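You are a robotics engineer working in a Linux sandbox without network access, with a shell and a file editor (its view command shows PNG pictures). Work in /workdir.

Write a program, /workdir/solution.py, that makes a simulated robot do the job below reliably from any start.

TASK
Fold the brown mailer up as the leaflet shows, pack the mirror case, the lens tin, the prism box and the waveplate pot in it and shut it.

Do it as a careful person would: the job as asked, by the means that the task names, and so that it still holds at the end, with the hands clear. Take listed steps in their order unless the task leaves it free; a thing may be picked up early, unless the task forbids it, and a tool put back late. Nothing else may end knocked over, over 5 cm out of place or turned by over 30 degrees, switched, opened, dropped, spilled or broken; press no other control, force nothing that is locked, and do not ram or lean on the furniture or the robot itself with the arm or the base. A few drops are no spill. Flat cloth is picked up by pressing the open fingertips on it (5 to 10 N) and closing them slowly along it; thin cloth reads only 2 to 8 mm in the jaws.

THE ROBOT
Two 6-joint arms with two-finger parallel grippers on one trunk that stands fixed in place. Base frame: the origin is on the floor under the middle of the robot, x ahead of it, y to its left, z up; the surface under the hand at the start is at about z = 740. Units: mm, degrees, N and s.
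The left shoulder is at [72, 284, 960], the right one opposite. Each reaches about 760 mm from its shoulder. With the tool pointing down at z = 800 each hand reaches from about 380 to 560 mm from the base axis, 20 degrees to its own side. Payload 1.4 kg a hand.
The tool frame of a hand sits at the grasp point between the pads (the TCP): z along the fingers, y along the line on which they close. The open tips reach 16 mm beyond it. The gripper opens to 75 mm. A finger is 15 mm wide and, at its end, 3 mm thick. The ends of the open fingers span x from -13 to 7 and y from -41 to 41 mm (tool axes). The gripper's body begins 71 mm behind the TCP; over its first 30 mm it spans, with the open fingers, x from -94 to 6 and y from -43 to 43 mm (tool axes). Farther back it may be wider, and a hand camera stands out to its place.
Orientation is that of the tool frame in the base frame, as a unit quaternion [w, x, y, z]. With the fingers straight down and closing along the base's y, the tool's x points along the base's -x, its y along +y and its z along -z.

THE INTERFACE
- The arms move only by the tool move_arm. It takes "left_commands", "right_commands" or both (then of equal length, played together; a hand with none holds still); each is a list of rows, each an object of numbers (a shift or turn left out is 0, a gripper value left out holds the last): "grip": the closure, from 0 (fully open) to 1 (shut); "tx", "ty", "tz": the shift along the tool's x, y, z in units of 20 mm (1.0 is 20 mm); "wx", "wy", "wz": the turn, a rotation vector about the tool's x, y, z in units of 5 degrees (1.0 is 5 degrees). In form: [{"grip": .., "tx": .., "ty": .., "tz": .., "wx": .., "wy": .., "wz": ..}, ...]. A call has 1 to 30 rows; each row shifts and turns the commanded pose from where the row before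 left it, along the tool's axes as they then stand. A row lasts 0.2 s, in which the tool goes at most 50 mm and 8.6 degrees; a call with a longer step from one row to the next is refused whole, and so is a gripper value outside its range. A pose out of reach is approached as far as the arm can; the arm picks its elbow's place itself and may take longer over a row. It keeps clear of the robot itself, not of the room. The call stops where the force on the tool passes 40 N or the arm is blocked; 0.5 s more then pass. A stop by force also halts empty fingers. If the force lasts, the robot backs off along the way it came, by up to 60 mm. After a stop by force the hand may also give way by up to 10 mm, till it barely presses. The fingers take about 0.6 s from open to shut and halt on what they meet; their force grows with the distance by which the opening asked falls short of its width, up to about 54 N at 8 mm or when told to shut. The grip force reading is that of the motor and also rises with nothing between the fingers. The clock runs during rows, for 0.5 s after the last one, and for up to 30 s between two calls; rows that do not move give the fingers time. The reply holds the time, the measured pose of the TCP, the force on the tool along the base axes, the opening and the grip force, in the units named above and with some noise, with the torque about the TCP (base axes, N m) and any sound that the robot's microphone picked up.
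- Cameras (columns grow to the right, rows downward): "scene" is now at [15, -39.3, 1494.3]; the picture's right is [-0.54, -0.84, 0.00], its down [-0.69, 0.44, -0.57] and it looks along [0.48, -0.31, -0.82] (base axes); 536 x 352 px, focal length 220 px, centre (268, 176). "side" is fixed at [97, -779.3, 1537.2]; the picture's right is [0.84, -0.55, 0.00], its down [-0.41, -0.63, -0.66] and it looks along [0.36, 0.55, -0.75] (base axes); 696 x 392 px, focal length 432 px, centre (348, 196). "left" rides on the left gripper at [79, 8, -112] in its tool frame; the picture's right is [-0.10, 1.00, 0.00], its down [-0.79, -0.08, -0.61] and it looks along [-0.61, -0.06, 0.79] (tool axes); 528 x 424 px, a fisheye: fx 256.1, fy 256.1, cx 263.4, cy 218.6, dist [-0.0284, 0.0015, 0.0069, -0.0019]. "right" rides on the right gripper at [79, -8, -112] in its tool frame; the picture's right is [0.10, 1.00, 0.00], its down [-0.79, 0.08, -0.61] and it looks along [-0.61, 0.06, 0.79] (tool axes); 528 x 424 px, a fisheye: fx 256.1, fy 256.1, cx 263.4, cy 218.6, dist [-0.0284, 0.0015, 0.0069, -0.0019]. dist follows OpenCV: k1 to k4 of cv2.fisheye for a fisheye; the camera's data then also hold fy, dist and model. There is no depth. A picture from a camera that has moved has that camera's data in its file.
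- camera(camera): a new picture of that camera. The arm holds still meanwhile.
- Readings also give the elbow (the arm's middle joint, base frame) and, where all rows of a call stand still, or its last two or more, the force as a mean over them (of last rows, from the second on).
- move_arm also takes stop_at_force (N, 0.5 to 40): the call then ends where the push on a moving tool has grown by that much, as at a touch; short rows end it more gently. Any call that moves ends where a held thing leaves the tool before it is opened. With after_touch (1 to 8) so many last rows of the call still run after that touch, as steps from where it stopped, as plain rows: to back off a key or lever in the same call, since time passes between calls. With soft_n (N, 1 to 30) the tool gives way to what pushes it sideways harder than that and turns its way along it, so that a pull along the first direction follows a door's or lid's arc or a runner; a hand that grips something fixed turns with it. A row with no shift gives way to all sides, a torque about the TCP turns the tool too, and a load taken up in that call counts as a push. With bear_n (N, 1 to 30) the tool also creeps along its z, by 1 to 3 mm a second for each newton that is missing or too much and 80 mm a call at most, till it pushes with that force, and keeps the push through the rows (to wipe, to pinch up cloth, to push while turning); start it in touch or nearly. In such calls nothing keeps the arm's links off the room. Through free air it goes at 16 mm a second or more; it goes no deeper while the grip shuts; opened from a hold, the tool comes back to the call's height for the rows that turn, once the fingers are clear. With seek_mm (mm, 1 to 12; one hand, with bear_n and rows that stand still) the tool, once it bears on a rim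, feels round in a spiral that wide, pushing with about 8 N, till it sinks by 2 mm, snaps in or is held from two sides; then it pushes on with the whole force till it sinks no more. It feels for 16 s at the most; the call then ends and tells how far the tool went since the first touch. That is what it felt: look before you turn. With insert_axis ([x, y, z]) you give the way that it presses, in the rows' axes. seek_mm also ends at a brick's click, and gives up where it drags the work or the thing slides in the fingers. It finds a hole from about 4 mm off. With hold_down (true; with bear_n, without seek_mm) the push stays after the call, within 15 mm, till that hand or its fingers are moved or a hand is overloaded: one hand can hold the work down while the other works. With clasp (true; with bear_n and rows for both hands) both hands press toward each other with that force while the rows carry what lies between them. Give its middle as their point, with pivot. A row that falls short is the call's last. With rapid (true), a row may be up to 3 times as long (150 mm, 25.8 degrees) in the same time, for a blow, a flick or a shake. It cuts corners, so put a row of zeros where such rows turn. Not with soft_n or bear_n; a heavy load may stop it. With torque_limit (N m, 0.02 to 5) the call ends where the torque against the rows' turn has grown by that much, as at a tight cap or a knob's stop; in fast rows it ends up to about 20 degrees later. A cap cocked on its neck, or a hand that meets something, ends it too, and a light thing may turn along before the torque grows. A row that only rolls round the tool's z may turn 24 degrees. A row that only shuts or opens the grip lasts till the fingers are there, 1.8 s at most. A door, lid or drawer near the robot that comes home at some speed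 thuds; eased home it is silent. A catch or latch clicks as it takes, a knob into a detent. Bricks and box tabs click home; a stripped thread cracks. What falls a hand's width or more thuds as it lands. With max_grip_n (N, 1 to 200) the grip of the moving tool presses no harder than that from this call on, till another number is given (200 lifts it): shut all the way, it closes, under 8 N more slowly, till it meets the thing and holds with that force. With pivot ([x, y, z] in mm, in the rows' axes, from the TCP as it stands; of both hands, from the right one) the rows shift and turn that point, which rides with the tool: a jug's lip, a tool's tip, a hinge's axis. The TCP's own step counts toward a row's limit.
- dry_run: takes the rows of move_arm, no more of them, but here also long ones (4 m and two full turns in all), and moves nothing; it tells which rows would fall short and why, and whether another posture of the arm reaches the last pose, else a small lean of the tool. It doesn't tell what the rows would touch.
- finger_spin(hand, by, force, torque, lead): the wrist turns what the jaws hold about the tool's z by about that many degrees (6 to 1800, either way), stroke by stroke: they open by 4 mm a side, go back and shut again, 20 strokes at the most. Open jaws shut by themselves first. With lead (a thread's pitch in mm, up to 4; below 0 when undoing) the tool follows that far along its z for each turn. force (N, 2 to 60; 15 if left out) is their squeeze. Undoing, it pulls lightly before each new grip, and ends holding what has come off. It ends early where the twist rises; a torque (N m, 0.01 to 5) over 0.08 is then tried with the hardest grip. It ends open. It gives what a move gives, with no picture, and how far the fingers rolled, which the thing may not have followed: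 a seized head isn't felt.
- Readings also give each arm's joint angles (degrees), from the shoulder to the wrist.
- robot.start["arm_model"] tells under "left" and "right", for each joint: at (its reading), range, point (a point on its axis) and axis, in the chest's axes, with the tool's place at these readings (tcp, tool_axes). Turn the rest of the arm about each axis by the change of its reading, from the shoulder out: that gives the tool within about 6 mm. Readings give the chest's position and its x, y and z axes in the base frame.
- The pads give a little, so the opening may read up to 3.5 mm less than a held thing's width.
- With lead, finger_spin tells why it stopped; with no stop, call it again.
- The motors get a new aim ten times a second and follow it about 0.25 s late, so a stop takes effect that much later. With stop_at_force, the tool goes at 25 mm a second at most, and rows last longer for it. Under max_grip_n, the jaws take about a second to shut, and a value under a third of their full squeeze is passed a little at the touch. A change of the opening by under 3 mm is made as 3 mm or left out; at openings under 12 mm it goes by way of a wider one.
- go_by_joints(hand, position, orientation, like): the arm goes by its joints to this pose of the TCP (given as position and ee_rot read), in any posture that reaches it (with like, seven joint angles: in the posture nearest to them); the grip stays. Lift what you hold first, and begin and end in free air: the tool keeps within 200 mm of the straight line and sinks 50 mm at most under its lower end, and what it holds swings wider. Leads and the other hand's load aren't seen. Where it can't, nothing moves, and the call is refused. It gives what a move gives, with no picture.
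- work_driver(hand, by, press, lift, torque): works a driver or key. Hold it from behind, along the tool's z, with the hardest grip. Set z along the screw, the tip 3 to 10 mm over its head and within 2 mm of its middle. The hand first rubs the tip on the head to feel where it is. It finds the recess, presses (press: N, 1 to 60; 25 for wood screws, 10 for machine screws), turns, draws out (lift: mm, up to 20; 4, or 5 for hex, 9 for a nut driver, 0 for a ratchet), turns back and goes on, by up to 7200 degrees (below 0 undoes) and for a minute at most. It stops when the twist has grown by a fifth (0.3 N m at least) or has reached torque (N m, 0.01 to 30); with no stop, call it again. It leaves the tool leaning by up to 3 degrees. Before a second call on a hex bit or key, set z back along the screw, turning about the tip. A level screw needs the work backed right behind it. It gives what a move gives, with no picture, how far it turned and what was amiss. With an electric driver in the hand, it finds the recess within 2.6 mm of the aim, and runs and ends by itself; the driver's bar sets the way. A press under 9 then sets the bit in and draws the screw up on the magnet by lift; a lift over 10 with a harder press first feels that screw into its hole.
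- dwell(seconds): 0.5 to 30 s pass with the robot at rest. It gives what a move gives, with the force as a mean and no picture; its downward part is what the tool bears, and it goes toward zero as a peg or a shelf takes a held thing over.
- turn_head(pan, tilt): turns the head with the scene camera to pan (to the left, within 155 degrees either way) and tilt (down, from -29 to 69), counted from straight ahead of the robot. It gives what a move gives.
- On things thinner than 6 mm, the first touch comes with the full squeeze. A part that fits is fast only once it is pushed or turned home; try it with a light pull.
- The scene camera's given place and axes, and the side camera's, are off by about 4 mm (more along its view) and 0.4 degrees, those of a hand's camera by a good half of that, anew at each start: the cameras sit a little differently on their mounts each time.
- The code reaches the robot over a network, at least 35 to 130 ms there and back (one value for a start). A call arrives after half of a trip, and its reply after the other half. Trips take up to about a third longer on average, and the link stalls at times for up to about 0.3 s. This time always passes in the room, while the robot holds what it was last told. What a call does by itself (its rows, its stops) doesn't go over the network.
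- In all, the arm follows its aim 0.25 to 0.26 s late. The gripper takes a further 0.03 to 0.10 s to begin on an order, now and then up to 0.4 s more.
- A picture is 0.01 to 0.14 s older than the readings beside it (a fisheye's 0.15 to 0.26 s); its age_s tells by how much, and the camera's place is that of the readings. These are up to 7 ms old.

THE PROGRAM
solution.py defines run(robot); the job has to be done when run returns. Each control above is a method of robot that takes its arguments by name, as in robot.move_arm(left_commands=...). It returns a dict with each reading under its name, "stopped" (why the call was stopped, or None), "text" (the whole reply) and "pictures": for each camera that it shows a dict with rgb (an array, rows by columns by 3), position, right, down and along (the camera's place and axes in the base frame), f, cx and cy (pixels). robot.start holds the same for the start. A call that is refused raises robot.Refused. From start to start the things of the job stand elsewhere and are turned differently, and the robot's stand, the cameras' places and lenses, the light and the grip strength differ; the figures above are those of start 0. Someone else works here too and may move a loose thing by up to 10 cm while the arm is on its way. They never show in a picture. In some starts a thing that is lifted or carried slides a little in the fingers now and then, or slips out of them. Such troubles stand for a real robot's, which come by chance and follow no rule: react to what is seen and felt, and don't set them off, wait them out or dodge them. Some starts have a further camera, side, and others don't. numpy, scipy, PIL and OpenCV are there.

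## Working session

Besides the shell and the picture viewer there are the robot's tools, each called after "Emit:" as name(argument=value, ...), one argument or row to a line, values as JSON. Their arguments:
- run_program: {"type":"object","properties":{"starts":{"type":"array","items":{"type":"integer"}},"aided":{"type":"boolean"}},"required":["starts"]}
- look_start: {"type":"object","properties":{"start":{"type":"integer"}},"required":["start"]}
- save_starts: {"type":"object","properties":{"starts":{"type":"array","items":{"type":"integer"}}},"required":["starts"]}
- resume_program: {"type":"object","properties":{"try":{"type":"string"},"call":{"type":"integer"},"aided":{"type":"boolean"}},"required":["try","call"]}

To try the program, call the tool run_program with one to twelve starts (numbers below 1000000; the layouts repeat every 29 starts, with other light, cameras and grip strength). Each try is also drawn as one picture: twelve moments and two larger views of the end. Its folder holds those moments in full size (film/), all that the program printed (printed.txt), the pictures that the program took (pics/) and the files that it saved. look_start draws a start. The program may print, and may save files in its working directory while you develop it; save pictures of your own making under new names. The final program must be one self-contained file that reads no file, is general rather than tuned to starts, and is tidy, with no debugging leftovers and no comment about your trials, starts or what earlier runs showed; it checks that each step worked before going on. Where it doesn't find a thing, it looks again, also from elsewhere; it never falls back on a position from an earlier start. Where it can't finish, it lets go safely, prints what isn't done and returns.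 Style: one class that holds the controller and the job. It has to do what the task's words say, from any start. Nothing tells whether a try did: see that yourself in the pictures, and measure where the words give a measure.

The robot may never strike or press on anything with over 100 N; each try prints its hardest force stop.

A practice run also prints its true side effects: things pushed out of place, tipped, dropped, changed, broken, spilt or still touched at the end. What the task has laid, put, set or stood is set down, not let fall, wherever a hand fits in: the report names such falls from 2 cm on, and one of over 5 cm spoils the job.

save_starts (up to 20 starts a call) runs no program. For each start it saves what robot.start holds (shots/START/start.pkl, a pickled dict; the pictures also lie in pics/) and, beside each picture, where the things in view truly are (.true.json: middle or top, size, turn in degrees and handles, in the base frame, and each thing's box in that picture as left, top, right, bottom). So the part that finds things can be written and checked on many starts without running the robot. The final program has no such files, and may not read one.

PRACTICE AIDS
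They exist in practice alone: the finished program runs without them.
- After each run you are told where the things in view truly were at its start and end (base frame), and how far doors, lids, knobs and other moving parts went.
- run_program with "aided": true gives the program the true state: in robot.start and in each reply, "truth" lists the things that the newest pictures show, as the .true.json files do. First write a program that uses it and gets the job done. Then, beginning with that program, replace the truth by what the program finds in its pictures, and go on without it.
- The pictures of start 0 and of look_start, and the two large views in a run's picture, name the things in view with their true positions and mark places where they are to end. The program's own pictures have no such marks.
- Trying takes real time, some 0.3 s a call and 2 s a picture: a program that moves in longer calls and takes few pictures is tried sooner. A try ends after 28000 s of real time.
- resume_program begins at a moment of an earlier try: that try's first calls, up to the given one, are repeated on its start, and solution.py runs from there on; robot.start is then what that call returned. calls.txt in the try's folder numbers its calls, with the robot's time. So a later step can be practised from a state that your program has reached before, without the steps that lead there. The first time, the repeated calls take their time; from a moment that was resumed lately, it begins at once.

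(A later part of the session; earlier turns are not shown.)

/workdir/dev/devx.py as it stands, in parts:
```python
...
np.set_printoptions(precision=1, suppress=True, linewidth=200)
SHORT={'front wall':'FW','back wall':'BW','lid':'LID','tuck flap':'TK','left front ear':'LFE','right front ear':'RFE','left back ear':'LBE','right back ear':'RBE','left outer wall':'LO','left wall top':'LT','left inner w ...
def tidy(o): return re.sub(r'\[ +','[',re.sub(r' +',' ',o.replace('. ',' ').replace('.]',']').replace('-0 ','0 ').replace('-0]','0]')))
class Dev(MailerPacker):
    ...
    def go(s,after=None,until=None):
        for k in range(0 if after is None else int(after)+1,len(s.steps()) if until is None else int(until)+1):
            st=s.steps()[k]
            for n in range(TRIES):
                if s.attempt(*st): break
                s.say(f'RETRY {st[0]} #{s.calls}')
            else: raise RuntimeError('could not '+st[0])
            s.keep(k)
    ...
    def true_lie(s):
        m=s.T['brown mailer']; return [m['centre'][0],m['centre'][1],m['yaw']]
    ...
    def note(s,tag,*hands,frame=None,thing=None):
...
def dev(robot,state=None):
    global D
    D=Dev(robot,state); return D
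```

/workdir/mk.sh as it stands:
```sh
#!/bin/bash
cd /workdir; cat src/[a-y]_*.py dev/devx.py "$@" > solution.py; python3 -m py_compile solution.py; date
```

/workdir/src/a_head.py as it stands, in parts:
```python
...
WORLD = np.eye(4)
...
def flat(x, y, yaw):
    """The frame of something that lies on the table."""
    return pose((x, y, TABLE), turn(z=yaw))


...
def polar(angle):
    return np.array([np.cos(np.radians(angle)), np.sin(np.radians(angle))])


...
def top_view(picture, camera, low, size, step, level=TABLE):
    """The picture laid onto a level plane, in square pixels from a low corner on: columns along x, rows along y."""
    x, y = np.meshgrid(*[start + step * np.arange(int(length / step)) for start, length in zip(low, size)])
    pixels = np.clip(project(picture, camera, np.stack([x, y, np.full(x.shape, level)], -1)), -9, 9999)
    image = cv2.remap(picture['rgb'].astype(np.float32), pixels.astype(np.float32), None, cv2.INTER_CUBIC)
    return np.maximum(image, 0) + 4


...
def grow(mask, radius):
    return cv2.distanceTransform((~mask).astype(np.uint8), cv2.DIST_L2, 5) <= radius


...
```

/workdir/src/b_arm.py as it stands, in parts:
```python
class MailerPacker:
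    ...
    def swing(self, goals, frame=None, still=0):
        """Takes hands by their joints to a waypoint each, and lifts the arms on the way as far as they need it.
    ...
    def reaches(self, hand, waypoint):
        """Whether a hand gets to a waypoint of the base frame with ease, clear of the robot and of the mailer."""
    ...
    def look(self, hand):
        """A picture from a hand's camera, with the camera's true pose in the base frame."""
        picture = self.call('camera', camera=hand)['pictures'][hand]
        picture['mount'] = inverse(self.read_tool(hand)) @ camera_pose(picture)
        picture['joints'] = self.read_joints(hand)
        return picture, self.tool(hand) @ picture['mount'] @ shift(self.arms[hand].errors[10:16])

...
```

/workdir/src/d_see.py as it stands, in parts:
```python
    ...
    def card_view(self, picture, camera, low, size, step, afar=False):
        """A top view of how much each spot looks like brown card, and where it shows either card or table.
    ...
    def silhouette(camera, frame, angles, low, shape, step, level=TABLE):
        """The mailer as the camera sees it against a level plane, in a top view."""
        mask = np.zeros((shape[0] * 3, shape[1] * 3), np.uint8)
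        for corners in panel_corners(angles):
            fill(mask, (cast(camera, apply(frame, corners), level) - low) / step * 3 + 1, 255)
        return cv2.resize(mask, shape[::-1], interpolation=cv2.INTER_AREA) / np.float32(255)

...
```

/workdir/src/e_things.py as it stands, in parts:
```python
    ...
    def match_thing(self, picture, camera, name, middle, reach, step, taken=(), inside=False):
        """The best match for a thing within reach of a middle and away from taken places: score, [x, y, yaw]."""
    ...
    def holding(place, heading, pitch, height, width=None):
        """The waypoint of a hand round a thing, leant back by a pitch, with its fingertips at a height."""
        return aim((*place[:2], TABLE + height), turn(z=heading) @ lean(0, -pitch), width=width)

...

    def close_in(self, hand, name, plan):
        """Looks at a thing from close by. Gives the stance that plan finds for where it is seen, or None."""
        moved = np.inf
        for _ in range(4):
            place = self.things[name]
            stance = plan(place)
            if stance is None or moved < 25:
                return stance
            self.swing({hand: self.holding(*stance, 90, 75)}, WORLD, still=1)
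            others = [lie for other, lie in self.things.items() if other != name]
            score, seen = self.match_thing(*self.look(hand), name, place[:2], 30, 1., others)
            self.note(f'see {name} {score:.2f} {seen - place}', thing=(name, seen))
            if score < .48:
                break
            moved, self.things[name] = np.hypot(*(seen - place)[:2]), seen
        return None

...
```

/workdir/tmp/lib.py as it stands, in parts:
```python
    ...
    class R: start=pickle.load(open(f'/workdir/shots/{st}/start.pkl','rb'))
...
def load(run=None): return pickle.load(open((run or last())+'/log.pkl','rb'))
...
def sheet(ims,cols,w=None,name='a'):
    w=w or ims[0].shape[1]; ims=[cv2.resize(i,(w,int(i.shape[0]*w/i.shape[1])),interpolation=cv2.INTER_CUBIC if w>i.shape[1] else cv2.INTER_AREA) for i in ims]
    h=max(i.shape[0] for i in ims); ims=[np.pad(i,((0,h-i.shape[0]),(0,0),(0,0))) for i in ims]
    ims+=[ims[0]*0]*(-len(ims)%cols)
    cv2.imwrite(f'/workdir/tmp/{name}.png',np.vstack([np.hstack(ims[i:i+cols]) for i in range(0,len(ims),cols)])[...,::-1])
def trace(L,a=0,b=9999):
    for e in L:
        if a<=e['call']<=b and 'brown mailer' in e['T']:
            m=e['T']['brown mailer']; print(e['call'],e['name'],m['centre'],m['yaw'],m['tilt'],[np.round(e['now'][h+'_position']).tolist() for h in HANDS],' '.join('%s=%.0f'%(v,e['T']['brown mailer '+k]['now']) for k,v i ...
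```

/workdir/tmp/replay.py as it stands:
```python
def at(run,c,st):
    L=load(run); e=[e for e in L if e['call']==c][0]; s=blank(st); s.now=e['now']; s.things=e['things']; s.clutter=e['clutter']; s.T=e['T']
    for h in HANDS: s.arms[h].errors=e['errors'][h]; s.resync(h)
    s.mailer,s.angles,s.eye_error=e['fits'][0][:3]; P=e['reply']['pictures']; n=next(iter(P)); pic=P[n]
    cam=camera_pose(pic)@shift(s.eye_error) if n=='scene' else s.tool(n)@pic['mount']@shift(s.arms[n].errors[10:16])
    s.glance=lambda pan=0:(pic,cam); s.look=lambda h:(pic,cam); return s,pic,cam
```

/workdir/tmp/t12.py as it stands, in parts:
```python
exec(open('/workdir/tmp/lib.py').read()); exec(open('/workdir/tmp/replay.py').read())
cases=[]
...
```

View /workdir/tmp/a.png

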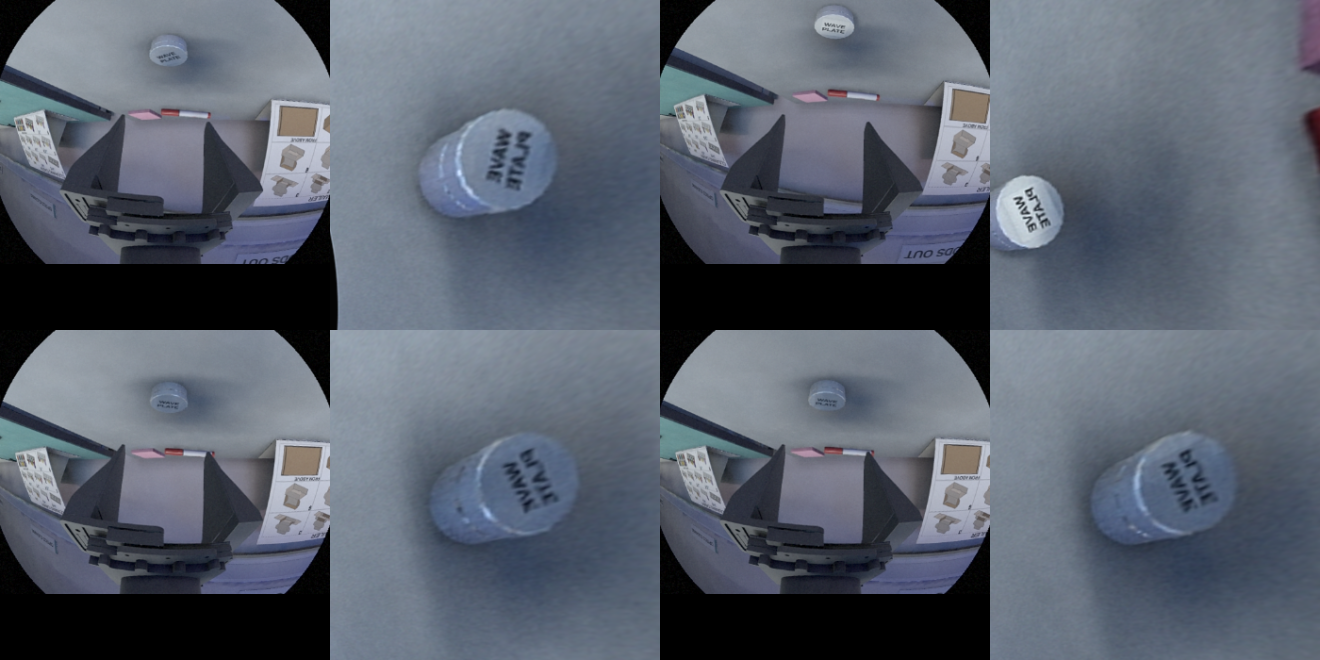

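```bash
cd /workdir && cat > tmp/t17.py <<'E'
exec(open('/workdir/tmp/lib.py').read())
L=load('/workdir/runs/098_start340')
for e in L:
    if e['call'] in (35,36,37,38,65,66,67,68): print(e['call'],e['name'],e['now']['clock'],e['now']['right_position'],e['now']['right_joint angles'],[p.get('age_s') for p in e['reply'].get('pictures',{}).values()])
import collections; R=collections.defaultdict(list)
for f in glob.glob('/workdir/runs/0[789]*/notes.txt'):
    if '098_start340' in f: continue
    for m in re.finditer(r'^see (\w+) \w+ ([\d.]+) .*true-est \[(\S+) (\S+?) ?\].*tilt (\d+)',open(f).read(),re.M):
        if int(m[5])<5: R[m[1]].append((float(m[2]),np.hypot(float(m[3]),float(m[4])),f.split('/')[-2]))
for k,v in R.items():
    a=np.array([x[:2] for x in v]); print(k,len(v),np.percentile(a[:,0],[1,5,25,50]).round(2).tolist(),'err',np.percentile(a[:,1],[50,95,99]),[(x[0],round(x[1]),x[2]) for x in sorted(v)[:5]])
E
python3 tmp/t17.py
```

```text
35 move_arm 61.7 [647.6, -528.6, 831.0] [-22.1, 64.8, 0.0, 45.6, 29.5, 87.9, 3.3] []
36 camera 61.7 [647.6, -528.6, 831.0] [-22.1, 64.8, 0.0, 45.6, 29.5, 87.9, 3.3] [0.192]
37 move_arm 63.1 [647.5, -528.6, 830.8] [-22.1, 64.8, 0.0, 45.6, 29.5, 87.9, 3.3] []
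38 camera 63.1 [647.5, -528.6, 830.8] [-22.1, 64.8, 0.0, 45.6, 29.5, 87.9, 3.3] [0.183]
65 move_arm 110.2 [653.1, -540.3, 819.7] [-22.8, 72.0, 0.0, 33.5, 35.6, 87.8, 3.0] []
66 camera 110.2 [653.1, -540.3, 819.7] [-22.8, 72.0, 0.0, 33.5, 35.6, 87.8, 3.0] [0.159]
67 move_arm 111.7 [651.2, -539.6, 816.4] [-22.8, 72.0, 0.0, 34.1, 35.5, 87.8, 3.0] []
68 camera 111.7 [651.2, -539.6, 816.4] [-22.8, 72.0, 0.0, 34.1, 35.5, 87.8, 3.0] [0.16]
mirror 161 [0.72, 0.76, 0.78, 0.8] err [2.1 4.9 7.3] [(0.61, 2, '093_start2'), (0.68, 2, '093_start17'), (0.74, 2, '094_start3'), (0.75, 6, '083_start209'), (0.75, 6, '093_start12')]
lens 152 [0.46, 0.59, 0.63, 0.66] err [2.  4.7 5.9] [(0.45, 3, '093_start9'), (0.45, 3, '093_start9'), (0.46, 3, '093_start9'), (0.57, 2, '081_start205'), (0.58, 2, '093_start2')]
prism 128 [0.62, 0.67, 0.72, 0.76] err [2.4 5.  6.7] [(0.6, 1, '092_start221'), (0.62, 3, '098_start347'), (0.63, 2, '074_start57'), (0.63, 2, '097_start347'), (0.65, 2, '093_start0')]
waveplate 124 [0.56, 0.67, 0.77, 0.8] err [2.2 6.  8.7] [(0.53, 9, '077_start108'), (0.55, 8, '070_start21'), (0.58, 9, '081_start108'), (0.64, 5, '086_start224'), (0.65, 2, '094_start22')]
```

```bash
cd /workdir && python3 - <<'E'
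p='/workdir/src/e_things.py'; t=open(p).read()
a='''    def close_in(self, hand, name, plan):
'''
b='''    def sight(self, hand, name, point, heading, pitch):
        """Looks at a thing from above a stance, and from farther back if the hand shades it. Gives score and place."""
        def match(view):
            self.swing({hand: view}, WORLD, still=3)
            return self.match_thing(*self.look(hand), name, self.things[name][:2], 30, 1., others)

        others = [lie for other, lie in self.things.items() if other != name]
        above, behind = (self.holding(point[:2] - back * polar(heading), heading, pitch, 90, 75) for back in (0, 70))
        matches = [match(above)]
        if matches[0][0] < .6 and self.reaches(hand, behind):
            matches.append(match(behind))
            self.note(f'second look {matches}')
            self.swing({hand: above}, WORLD)
        return max(matches, key=lambda found: found[0])

'''
assert a in t; t=t.replace(a,b+a)
a='''            self.swing({hand: self.holding(*stance, 90, 75)}, WORLD, still=1)
            others = [lie for other, lie in self.things.items() if other != name]
            score, seen = self.match_thing(*self.look(hand), name, place[:2], 30, 1., others)
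'''
assert a in t; t=t.replace(a,'''            score, seen = self.sight(hand, name, *stance)
''')
open(p,'w').write(t)
E
cat > dev/e92.py <<'E'
def job(robot):
    dev(robot).go(None,1)
E
./mk.sh dev/e92.py
cat > tmp/t18.py <<'E'
exec(open('/workdir/tmp/lib.py').read()); exec(open('/workdir/tmp/replay.py').read())
out=[]
for c in (175,189,190):
    s,pic,cam=at('/workdir/runs/097_start347',c,24)
    low=s.mailer[:2,3]+40*s.mailer[:2,1]-380
    near = sum(s.silhouette(cam, s.mailer, folds, low, (380, 380), 2.) for folds in ({}, s.angles)) > 0
    card,seen=s.card_view(pic,cam,low,(760,760),2.,~grow(near,15))
    tv=np.clip(top_view(pic,cam,low,(760,760),2.)*1.3,0,255).astype(np.uint8)
    A={k.replace('lid wing','wing'):s.T['brown mailer '+k]['now'] for k in SHORT if 'brown mailer '+k in s.T}
    m=s.silhouette(cam,flat(*s.true_lie()),A,low,(380,380),2.)>.5
    v=np.dstack([card*255]*3).astype(np.uint8); v[~seen]=(0,0,120); v[m^cv2.erode(m.astype(np.uint8),np.ones((3,3))).astype(bool)]=(255,0,0)
    out+=[np.rot90(tv.transpose(1,0,2),2),np.rot90(v.transpose(1,0,2),2)]
sheet([np.ascontiguousarray(o) for o in out[:4]],4,380)
E
python3 tmp/t18.py
```

```text
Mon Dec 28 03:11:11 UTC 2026
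```

View /workdir/tmp/a.png

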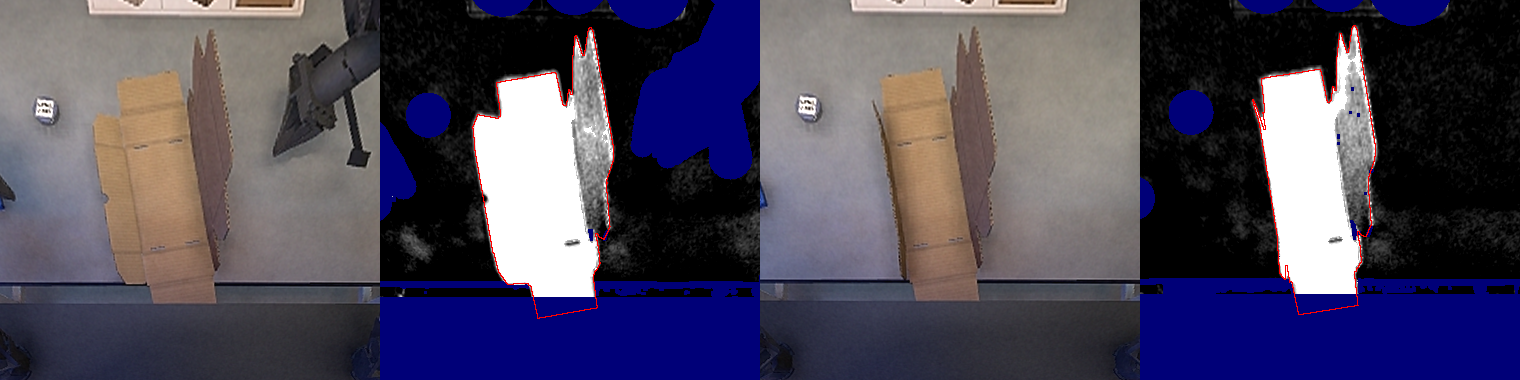

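```bash
cd /workdir && ls && ls src dev old | head -120 && cat mk.sh && cat dev/e92.py && grep -n "def sight" -A45 src/e_things.py
```

```text
__pycache__
build.py
dev
mk.sh
old
pics
res.sh
runs
shots
solution.py
src
start0
state
tmp
dev:
base.py
box.py
ctl.py
devx.py
dragtest.py
e1.py
e10.py
e11.py
e12.py
e13.py
e14.py
e15.py
e16.py
e17.py
e18.py
e19.py
e2.py
e20.py
e21.py
e22.py
e23.py
e24.py
e25.py
e26.py
e27.py
e28.py
e29.py
e3.py
e30.py
e31.py
e32.py
e33.py
e34.py
e35.py
e36.py
e4.py
e5.py
e6.py
e7.py
e8.py
e9.py
e90.py
e91.py
e92.py
fault.py
fit0.py
full.py
kin.py
res.py
slip.py
t.py
upto2.py
upto7.py
x1.py

old:
c_fold_053.py
final_087.py
final_095.py
src_070
src_073
src_074
src_075
src_076
src_081
src_083
src_087
src_089
src_095
src_ctx7
src_ctx8
src_ctx9
v057

src:
a_head.py
b_arm.py
c_fold.py
d_see.py
e_things.py
f_job.py
#!/bin/bash
cd /workdir; cat src/[a-y]_*.py dev/devx.py "$@" > solution.py; python3 -m py_compile solution.py; date
def job(robot):
    dev(robot).go(None,1)
102:    def sight(self, hand, name, point, heading, pitch):
103-        """Looks at a thing from above a stance, and from farther back if the hand shades it. Gives score and place."""
104-        def match(view):
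105-            self.swing({hand: view}, WORLD, still=3)
106-            return self.match_thing(*self.look(hand), name, self.things[name][:2], 30, 1., others)
107-
108-        others = [lie for other, lie in self.things.items() if other != name]
109-        above, behind = (self.holding(point[:2] - back * polar(heading), heading, pitch, 90, 75) for back in (0, 70))
110-        matches = [match(above)]
111-        if matches[0][0] < .6 and self.reaches(hand, behind):
112-            matches.append(match(behind))
113-            self.note(f'second look {matches}')
114-            self.swing({hand: above}, WORLD)
115-        return max(matches, key=lambda found: found[0])
116-
117-    def close_in(self, hand, name, plan):
118-        """Looks at a thing from close by. Gives the stance that plan finds for where it is seen, or None."""
119-        moved = np.inf
120-        for _ in range(4):
121-            place = self.things[name]
122-            stance = plan(place)
123-            if stance is None or moved < 25:
124-                return stance
125-            score, seen = self.sight(hand, name, *stance)
126-            self.note(f'see {name} {score:.2f} {seen - place}', thing=(name, seen))
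127-            if score < .48:
128-                break
129-            moved, self.things[name] = np.hypot(*(seen - place)[:2]), seen
130-        return None
131-
132-    def pick(self, hand, name, pitches):
133-        """Lifts a thing a little. Tells whether it found a way to take it."""
134-        stance = self.close_in(hand, name, lambda place: self.grasp(hand, name, place, pitches))
135-        if stance is None:
136-            return False
137-        place, heading, pitch = stance
138-        self.move({hand: [self.holding(*stance, 40, min(75, THINGS[name][1] + 24))]}, WORLD)
139-        self.guide({hand: [self.holding(*stance, 28)]}, (1, 1, 1), WORLD)
140-        self.move({hand: [self.holding(*stance, 8)]}, WORLD, mm=10, still=1)
141-        self.note('down', hand, frame=WORLD)
142-        if self.tool(hand)[2] @ (0, 0, TIP, 1) > TABLE + 15:
143-            raise RuntimeError(f'the fingers do not get down beside the {name}')
144-        self.move({hand: [self.holding(*stance, 8, 0)]}, WORLD, still=3)
145-        self.carrying = hand, name, np.r_[place[:2], heading], pitch
146-        self.bear([self.holding(*stance, 36)], WORLD, mm=15)
147-        return True
```

Emit:
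run_program(
  starts=[340,108,21,311],
  aided=true,
)

```text
start 340: the program ran to its end; ended at 149 s after 89 calls; force stops 0; side effects: none; picture: runs/099_start340/film.png
truly, at the start (base frame, mm): brown mailer middle [408.0, -152.0, 741.0], turned -72.0 degrees; mirror case middle [411.0, 222.0, 749.0], turned 22.0 degrees; brown mailer inside top [412.0, -151.0, 743.0], turned -72.0 degrees; lens tin middle [597.0, 184.0, 749.0], turned 139.0 degrees; prism box middle [395.0, -542.0, 749.0], turned -140.0 degrees; waveplate pot middle [651.0, -539.0, 749.0], turned 104.0 degrees; brown mailer right front ear middle [357.0, -310.0, 741.0], turned to -0.0 degrees (shut 90.0, open 0.0); brown mailer left inner wall middle [345.0, 48.0, 741.0], turned to 0.0 degrees (shut 90.0, open 0.0); brown mailer left wall top middle [356.0, 15.0, 741.0], turned to 0.0 degrees (shut 90.0, open 0.0); brown mailer left front ear middle [275.0, -52.0, 741.0], turned to -0.0 degrees (shut 90.0, open 0.0); brown mailer left outer wall middle [366.0, -18.0, 741.0], turned to 0.0 degrees (shut 90.0, open 0.0); brown mailer front wall middle [315.0, -181.0, 741.0], turned to 0.0 degrees (shut 90.0, open 0.0); brown mailer right outer wall middle [450.0, -285.0, 741.0], turned to 0.0 degrees (shut 90.0, open 0.0); brown mailer right wall top middle [461.0, -319.0, 741.0], turned to 0.0 degrees (shut 90.0, open 0.0); brown mailer right inner wall middle [471.0, -351.0, 741.0], turned to 0.0 degrees (shut 90.0, open 0.0); brown mailer left back ear middle [460.0, 6.0, 741.0], turned to 0.0 degrees (shut 90.0, open 0.0)
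truly, at the end (base frame, mm): brown mailer middle [408.0, -152.0, 741.0], turned -72.0 degrees; mirror case middle [380.0, 430.0, 749.0], turned 23.0 degrees; brown mailer inside top [412.0, -151.0, 743.0], turned -72.0 degrees; lens tin middle [492.0, 412.0, 749.0], turned 166.0 degrees; prism box middle [395.0, -542.0, 749.0], turned -140.0 degrees; waveplate pot middle [488.0, -487.0, 749.0], turned 102.0 degrees; brown mailer right front ear middle [357.0, -310.0, 741.0], turned to -0.0 degrees (shut 90.0, open 0.0); brown mailer right inner wall middle [471.0, -351.0, 741.0], turned to 0.0 degrees (shut 90.0, open 0.0); brown mailer right wall top middle [461.0, -319.0, 741.0], turned to 0.0 degrees (shut 90.0, open 0.0); brown mailer right outer wall middle [450.0, -285.0, 741.0], turned to 0.0 degrees (shut 90.0, open 0.0); brown mailer front wall middle [315.0, -181.0, 741.0], turned to 0.0 degrees (shut 90.0, open 0.0); brown mailer right back ear middle [541.0, -251.0, 741.0], turned to 0.0 degrees (shut 90.0, open 0.0)
truly, parts that move: brown mailer right front ear turns from 90 (shut) to 0 (open) degrees: -0 at the start, -0 to -0 on the way, -0 at the end; brown mailer left inner wall turns from 90 (shut) to 0 (open) degrees: 0 at the start, 0 to 0 on the way, 0 at the end; brown mailer left wall top turns from 90 (shut) to 0 (open) degrees: 0 at the start, 0 to 0 on the way, 0 at the end; brown mailer left front ear turns from 90 (shut) to 0 (open) degrees: -0 at the start, -0 to -0 on the way, -0 at the end; brown mailer left outer wall turns from 90 (shut) to 0 (open) degrees: 0 at the start, 0 to 0 on the way, 0 at the end; brown mailer front wall turns from 90 (shut) to 0 (open) degrees: 0 at the start, 0 to 0 on the way, 0 at the end; brown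 mailer right outer wall turns from 90 (shut) to 0 (open) degrees: 0 at the start, 0 to 0 on the way, 0 at the end; brown mailer right wall top turns from 90 (shut) to 0 (open) degrees: 0 at the start, 0 to 0 on the way, 0 at the end
DONE 89

start 108: the program ran to its end; ended at 148 s after 89 calls; force stops 0; side effects: none; picture: runs/099_start108/film.png
truly, at the start (base frame, mm): brown mailer middle [408.0, -152.0, 741.0], turned -72.0 degrees; mirror case middle [411.0, 222.0, 749.0], turned 22.0 degrees; brown mailer inside top [412.0, -151.0, 743.0], turned -72.0 degrees; lens tin middle [597.0, 184.0, 749.0], turned 139.0 degrees; prism box middle [395.0, -542.0, 749.0], turned -140.0 degrees; waveplate pot middle [651.0, -539.0, 749.0], turned 104.0 degrees; brown mailer left front ear middle [275.0, -52.0, 741.0], turned to -0.0 degrees (shut 90.0, open 0.0); brown mailer left wall top middle [356.0, 15.0, 741.0], turned to 0.0 degrees (shut 90.0, open 0.0); brown mailer left inner wall middle [345.0, 48.0, 741.0], turned to 0.0 degrees (shut 90.0, open 0.0); brown mailer left outer wall middle [366.0, -18.0, 741.0], turned to 0.0 degrees (shut 90.0, open 0.0); brown mailer right front ear middle [357.0, -310.0, 741.0], turned to -0.0 degrees (shut 90.0, open 0.0); brown mailer left back ear middle [460.0, 6.0, 741.0], turned to 0.0 degrees (shut 90.0, open 0.0); brown mailer front wall middle [315.0, -181.0, 741.0], turned to 0.0 degrees (shut 90.0, open 0.0); brown mailer right outer wall middle [450.0, -285.0, 741.0], turned to 0.0 degrees (shut 90.0, open 0.0); brown mailer right wall top middle [461.0, -319.0, 741.0], turned to 0.0 degrees (shut 90.0, open 0.0); brown mailer right inner wall middle [471.0, -351.0, 741.0],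 turned to 0.0 degrees (shut 90.0, open 0.0)
truly, at the end (base frame, mm): brown mailer middle [408.0, -152.0, 741.0], turned -72.0 degrees; mirror case middle [398.0, 428.0, 749.0], turned 21.0 degrees; brown mailer inside top [412.0, -151.0, 743.0], turned -72.0 degrees; lens tin middle [491.0, 410.0, 749.0], turned 165.0 degrees; prism box middle [395.0, -542.0, 749.0], turned -140.0 degrees; waveplate pot middle [497.0, -461.0, 749.0], turned 106.0 degrees; brown mailer right front ear middle [357.0, -310.0, 741.0], turned to -0.0 degrees (shut 90.0, open 0.0); brown mailer right inner wall middle [471.0, -351.0, 741.0], turned to 0.0 degrees (shut 90.0, open 0.0); brown mailer right wall top middle [461.0, -319.0, 741.0], turned to 0.0 degrees (shut 90.0, open 0.0); brown mailer right outer wall middle [450.0, -285.0, 741.0], turned to 0.0 degrees (shut 90.0, open 0.0); brown mailer front wall middle [315.0, -181.0, 741.0], turned to 0.0 degrees (shut 90.0, open 0.0); brown mailer right back ear middle [541.0, -251.0, 741.0], turned to 0.0 degrees (shut 90.0, open 0.0)
truly, parts that move: brown mailer left front ear turns from 90 (shut) to 0 (open) degrees: -0 at the start, -0 to -0 on the way, -0 at the end; brown mailer left wall top turns from 90 (shut) to 0 (open) degrees: 0 at the start, 0 to 0 on the way, 0 at the end; brown mailer left inner wall turns from 90 (shut) to 0 (open) degrees: 0 at the start, 0 to 0 on the way, 0 at the end; brown mailer left outer wall turns from 90 (shut) to 0 (open) degrees: 0 at the start, 0 to 0 on the way, 0 at the end; brown mailer right front ear turns from 90 (shut) to 0 (open) degrees: -0 at the start, -0 to -0 on the way, -0 at the end; brown mailer left back ear turns from 90 (shut) to 0 (open) degrees: 0 at the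 start, 0 to 0 on the way, 0 at the end; brown mailer front wall turns from 90 (shut) to 0 (open) degrees: 0 at the start, 0 to 0 on the way, 0 at the end; brown mailer right outer wall turns from 90 (shut) to 0 (open) degrees: 0 at the start, 0 to 0 on the way, 0 at the end
DONE 89

start 21: the program ran to its end; ended at 144 s after 89 calls; force stops 0; side effects: none; picture: runs/099_start21/film.png
truly, at the start (base frame, mm): brown mailer middle [408.0, -152.0, 741.0], turned -72.0 degrees; mirror case middle [411.0, 222.0, 749.0], turned 22.0 degrees; brown mailer inside top [412.0, -151.0, 743.0], turned -72.0 degrees; lens tin middle [597.0, 184.0, 749.0], turned 139.0 degrees; prism box middle [395.0, -542.0, 749.0], turned -140.0 degrees; waveplate pot middle [651.0, -539.0, 749.0], turned 104.0 degrees; brown mailer front wall middle [315.0, -181.0, 741.0], turned to 0.0 degrees (shut 90.0, open 0.0); brown mailer left inner wall middle [345.0, 48.0, 741.0], turned to 0.0 degrees (shut 90.0, open 0.0); brown mailer left front ear middle [275.0, -52.0, 741.0], turned to -0.0 degrees (shut 90.0, open 0.0); brown mailer left wall top middle [356.0, 15.0, 741.0], turned to 0.0 degrees (shut 90.0, open 0.0); brown mailer right front ear middle [357.0, -310.0, 741.0], turned to -0.0 degrees (shut 90.0, open 0.0); brown mailer left outer wall middle [366.0, -18.0, 741.0], turned to 0.0 degrees (shut 90.0, open 0.0); brown mailer right outer wall middle [450.0, -285.0, 741.0], turned to 0.0 degrees (shut 90.0, open 0.0); brown mailer right wall top middle [461.0, -319.0, 741.0], turned to 0.0 degrees (shut 90.0, open 0.0); brown mailer left back ear middle [460.0, 6.0, 741.0], turned to 0.0 degrees (shut 90.0, open 0.0); brown mailer right inner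 wall middle [471.0, -351.0, 741.0], turned to 0.0 degrees (shut 90.0, open 0.0)
truly, at the end (base frame, mm): brown mailer middle [408.0, -152.0, 741.0], turned -72.0 degrees; mirror case middle [471.0, 412.0, 749.0], turned 16.0 degrees; brown mailer inside top [412.0, -151.0, 743.0], turned -72.0 degrees; lens tin middle [363.0, 448.0, 749.0], turned 178.0 degrees; prism box middle [395.0, -542.0, 749.0], turned -140.0 degrees; waveplate pot middle [496.0, -474.0, 749.0], turned 104.0 degrees; brown mailer right front ear middle [357.0, -310.0, 741.0], turned to -0.0 degrees (shut 90.0, open 0.0); brown mailer right inner wall middle [471.0, -351.0, 741.0], turned to 0.0 degrees (shut 90.0, open 0.0); brown mailer right wall top middle [461.0, -319.0, 741.0], turned to 0.0 degrees (shut 90.0, open 0.0); brown mailer right outer wall middle [450.0, -285.0, 741.0], turned to 0.0 degrees (shut 90.0, open 0.0); brown mailer front wall middle [315.0, -181.0, 741.0], turned to 0.0 degrees (shut 90.0, open 0.0); brown mailer right back ear middle [541.0, -251.0, 741.0], turned to 0.0 degrees (shut 90.0, open 0.0)
truly, parts that move: brown mailer front wall turns from 90 (shut) to 0 (open) degrees: 0 at the start, 0 to 0 on the way, 0 at the end; brown mailer left inner wall turns from 90 (shut) to 0 (open) degrees: 0 at the start, 0 to 0 on the way, 0 at the end; brown mailer left front ear turns from 90 (shut) to 0 (open) degrees: -0 at the start, -0 to -0 on the way, -0 at the end; brown mailer left wall top turns from 90 (shut) to 0 (open) degrees: 0 at the start, 0 to 0 on the way, 0 at the end; brown mailer right front ear turns from 90 (shut) to 0 (open) degrees: -0 at the start, -0 to -0 on the way, -0 at the end; brown mailer left outer wall turns from 90 (shut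) to 0 (open) degrees: 0 at the start, 0 to 0 on the way, 0 at the end; brown mailer right outer wall turns from 90 (shut) to 0 (open) degrees: 0 at the start, 0 to 0 on the way, 0 at the end; brown mailer right wall top turns from 90 (shut) to 0 (open) degrees: 0 at the start, 0 to 0 on the way, 0 at the end
DONE 89

start 311: the program ran to its end; ended at 144 s after 89 calls; force stops 0; side effects: none; picture: runs/099_start311/film.png
truly, at the start (base frame, mm): brown mailer middle [408.0, -152.0, 741.0], turned -72.0 degrees; mirror case middle [411.0, 222.0, 749.0], turned 22.0 degrees; brown mailer inside top [412.0, -151.0, 743.0], turned -72.0 degrees; lens tin middle [597.0, 184.0, 749.0], turned 139.0 degrees; prism box middle [395.0, -542.0, 749.0], turned -140.0 degrees; waveplate pot middle [651.0, -539.0, 749.0], turned 104.0 degrees; brown mailer left inner wall middle [345.0, 48.0, 741.0], turned to 0.0 degrees (shut 90.0, open 0.0); brown mailer left wall top middle [356.0, 15.0, 741.0], turned to 0.0 degrees (shut 90.0, open 0.0); brown mailer left front ear middle [275.0, -52.0, 741.0], turned to -0.0 degrees (shut 90.0, open 0.0); brown mailer left outer wall middle [366.0, -18.0, 741.0], turned to 0.0 degrees (shut 90.0, open 0.0); brown mailer left back ear middle [460.0, 6.0, 741.0], turned to 0.0 degrees (shut 90.0, open 0.0); brown mailer front wall middle [315.0, -181.0, 741.0], turned to 0.0 degrees (shut 90.0, open 0.0); brown mailer back wall middle [502.0, -122.0, 741.0], turned to -0.0 degrees (shut 90.0, open 0.0); brown mailer left lid wing middle [559.0, 22.0, 741.0], turned to 0.0 degrees (shut 90.0, open 0.0); brown mailer right front ear middle [357.0, -310.0, 741.0], turned to -0.0 degrees (shut 90.0, open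 0.0); brown mailer lid middle [594.0, -93.0, 741.0], turned to 0.0 degrees (shut 90.0, open 0.0)
truly, at the end (base frame, mm): brown mailer middle [408.0, -152.0, 741.0], turned -72.0 degrees; mirror case middle [429.0, 421.0, 749.0], turned 19.0 degrees; brown mailer inside top [412.0, -151.0, 743.0], turned -72.0 degrees; lens tin middle [524.0, 404.0, 749.0], turned 164.0 degrees; prism box middle [395.0, -542.0, 749.0], turned -140.0 degrees; waveplate pot middle [491.0, -482.0, 749.0], turned 103.0 degrees; brown mailer right front ear middle [357.0, -310.0, 741.0], turned to -0.0 degrees (shut 90.0, open 0.0); brown mailer right inner wall middle [471.0, -351.0, 741.0], turned to 0.0 degrees (shut 90.0, open 0.0); brown mailer right wall top middle [461.0, -319.0, 741.0], turned to 0.0 degrees (shut 90.0, open 0.0); brown mailer right outer wall middle [450.0, -285.0, 741.0], turned to 0.0 degrees (shut 90.0, open 0.0); brown mailer front wall middle [315.0, -181.0, 741.0], turned to 0.0 degrees (shut 90.0, open 0.0); brown mailer right back ear middle [541.0, -251.0, 741.0], turned to 0.0 degrees (shut 90.0, open 0.0)
truly, parts that move: brown mailer left inner wall turns from 90 (shut) to 0 (open) degrees: 0 at the start, 0 to 0 on the way, 0 at the end; brown mailer left wall top turns from 90 (shut) to 0 (open) degrees: 0 at the start, 0 to 0 on the way, 0 at the end; brown mailer left front ear turns from 90 (shut) to 0 (open) degrees: -0 at the start, -0 to -0 on the way, -0 at the end; brown mailer left outer wall turns from 90 (shut) to 0 (open) degrees: 0 at the start, 0 to 0 on the way, 0 at the end; brown mailer left back ear turns from 90 (shut) to 0 (open) degrees: 0 at the start, 0 to 0 on the way, 0 at the end; brown mailer front wall turns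 from 90 (shut) to 0 (open) degrees: 0 at the start, 0 to 0 on the way, 0 at the end; brown mailer back wall turns from 90 (shut) to 0 (open) degrees: -0 at the start, -0 to -0 on the way, -0 at the end; brown mailer left lid wing turns from 90 (shut) to 0 (open) degrees: 0 at the start, 0 to 0 on the way, 0 at the end
DONE 89
```

```bash
cd /workdir && for s in 340 108 21 311; do echo == $s; grep -E "second look|see " runs/099_start$s/notes.txt | cut -c1-260; done; cat build.py; wc -l src/*.py
```

```text
== 340
second look [(np.float32(0.52482617), array([654.2, -540.8, 14.2])), (np.float32(0.5717487), array([648.2, -538.6, 30.7]))] #38 d=0,0,-0
see waveplate pot 0.57 [1.6 -2.2 5 ] #39 d=0,0,0 true-est [-3 -1.8] z749 yaw 104 tilt 0
see lens tin 0.64 [1.5 0 0.6] #56 d=0,0,0 true-est [1.2 -1.2] z749 yaw 139 tilt 0
see mirror case 0.83 [1.5 2.1 -0.9] #73 d=0,0,0 true-est [2.3 -1 ] z749 yaw 22 tilt 0
== 108
second look [(np.float32(0.5089074), array([651.3, -542.3, 60.5])), (np.float32(0.6318986), array([646.6, -541 , 16.7]))] #38 d=-0,0,-0
see waveplate pot 0.63 [0.3 -1.1 -6.8] #39 d=-0,0,0 true-est [-2.9 -1.7] z749 yaw 104 tilt 0
see lens tin 0.65 [2.2 0.5 0.2] #56 d=-0,0,0 true-est [0.9 -2 ] z749 yaw 139 tilt 0
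see mirror case 0.82 [0.9 2.2 -0.4] #73 d=-0,0,0 true-est [2.9 -1.4] z749 yaw 22 tilt 0
== 21
see mirror case 0.80 [0.6 1.6 -0.6] #36 d=-0,0,0 true-est [2.8 -1.6] z749 yaw 22 tilt 0
see lens tin 0.63 [2.3 -0.6 0.9] #53 d=-0,0,0 true-est [0.2 -1.5] z749 yaw 139 tilt 0
second look [(np.float32(0.58578366), array([652.3, -541.6, 15.8])), (np.float32(0.6524236), array([644.6, -539.2, 27.5]))] #72 d=-0,0,-0
see waveplate pot 0.65 [-0.9 -1 -6 ] #73 d=-0,0,0 true-est [0.4 -1.9] z749 yaw 104 tilt 0
== 311
see mirror case 0.83 [0.9 1 0.3] #36 d=-0,0,0 true-est [2.5 -0.3] z749 yaw 22 tilt 0
see lens tin 0.63 [1.3 -0.2 -1.3] #53 d=-0,0,0 true-est [1.3 -1.2] z749 yaw 139 tilt 0
second look [(np.float32(0.55743486), array([655.5, -540.9, 14.2])), (np.float32(0.6136111), array([646.3, -538.3, 42.4]))] #72 d=-0,0,-0
see waveplate pot 0.61 [-1.3 -1.3 15.8] #73 d=-0,0,0 true-est [-0.6 -1.4] z749 yaw 104 tilt 0
"""Builds the final solution.py from src/, without the development hooks."""
import ast, glob, sys
text = ''.join(open(f).read() for f in sorted(glob.glob('/workdir/src/[a-y]_*.py')))
drop = set()
for node in ast.walk(ast.parse(text)):
    if isinstance(node, ast.Expr) and isinstance(node.value, ast.Call) and isinstance(node.value.func, ast.Attribute) \
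            and node.value.func.attr in ('note', 'remark', 'report'):
        drop |= set(range(node.lineno, node.end_lineno + 1))
lines = [line for number, line in enumerate(text.split('\n'), 1) if number not in drop]
text = '\n'.join(lines).rstrip() + '\n\n\ndef run(robot):\n    MailerPacker(robot).do_job()\n'
compile(text, 'solution.py', 'exec')
open(sys.argv[1] if sys.argv[1:] else '/workdir/solution.py', 'w').write(text)
print(len(text.split('\n')), 'lines, longest', max(map(len, text.split('\n'))))
   298 src/a_head.py
   427 src/b_arm.py
   423 src/c_fold.py
   161 src/d_see.py
   412 src/e_things.py
   253 src/f_job.py
  1974 total
```

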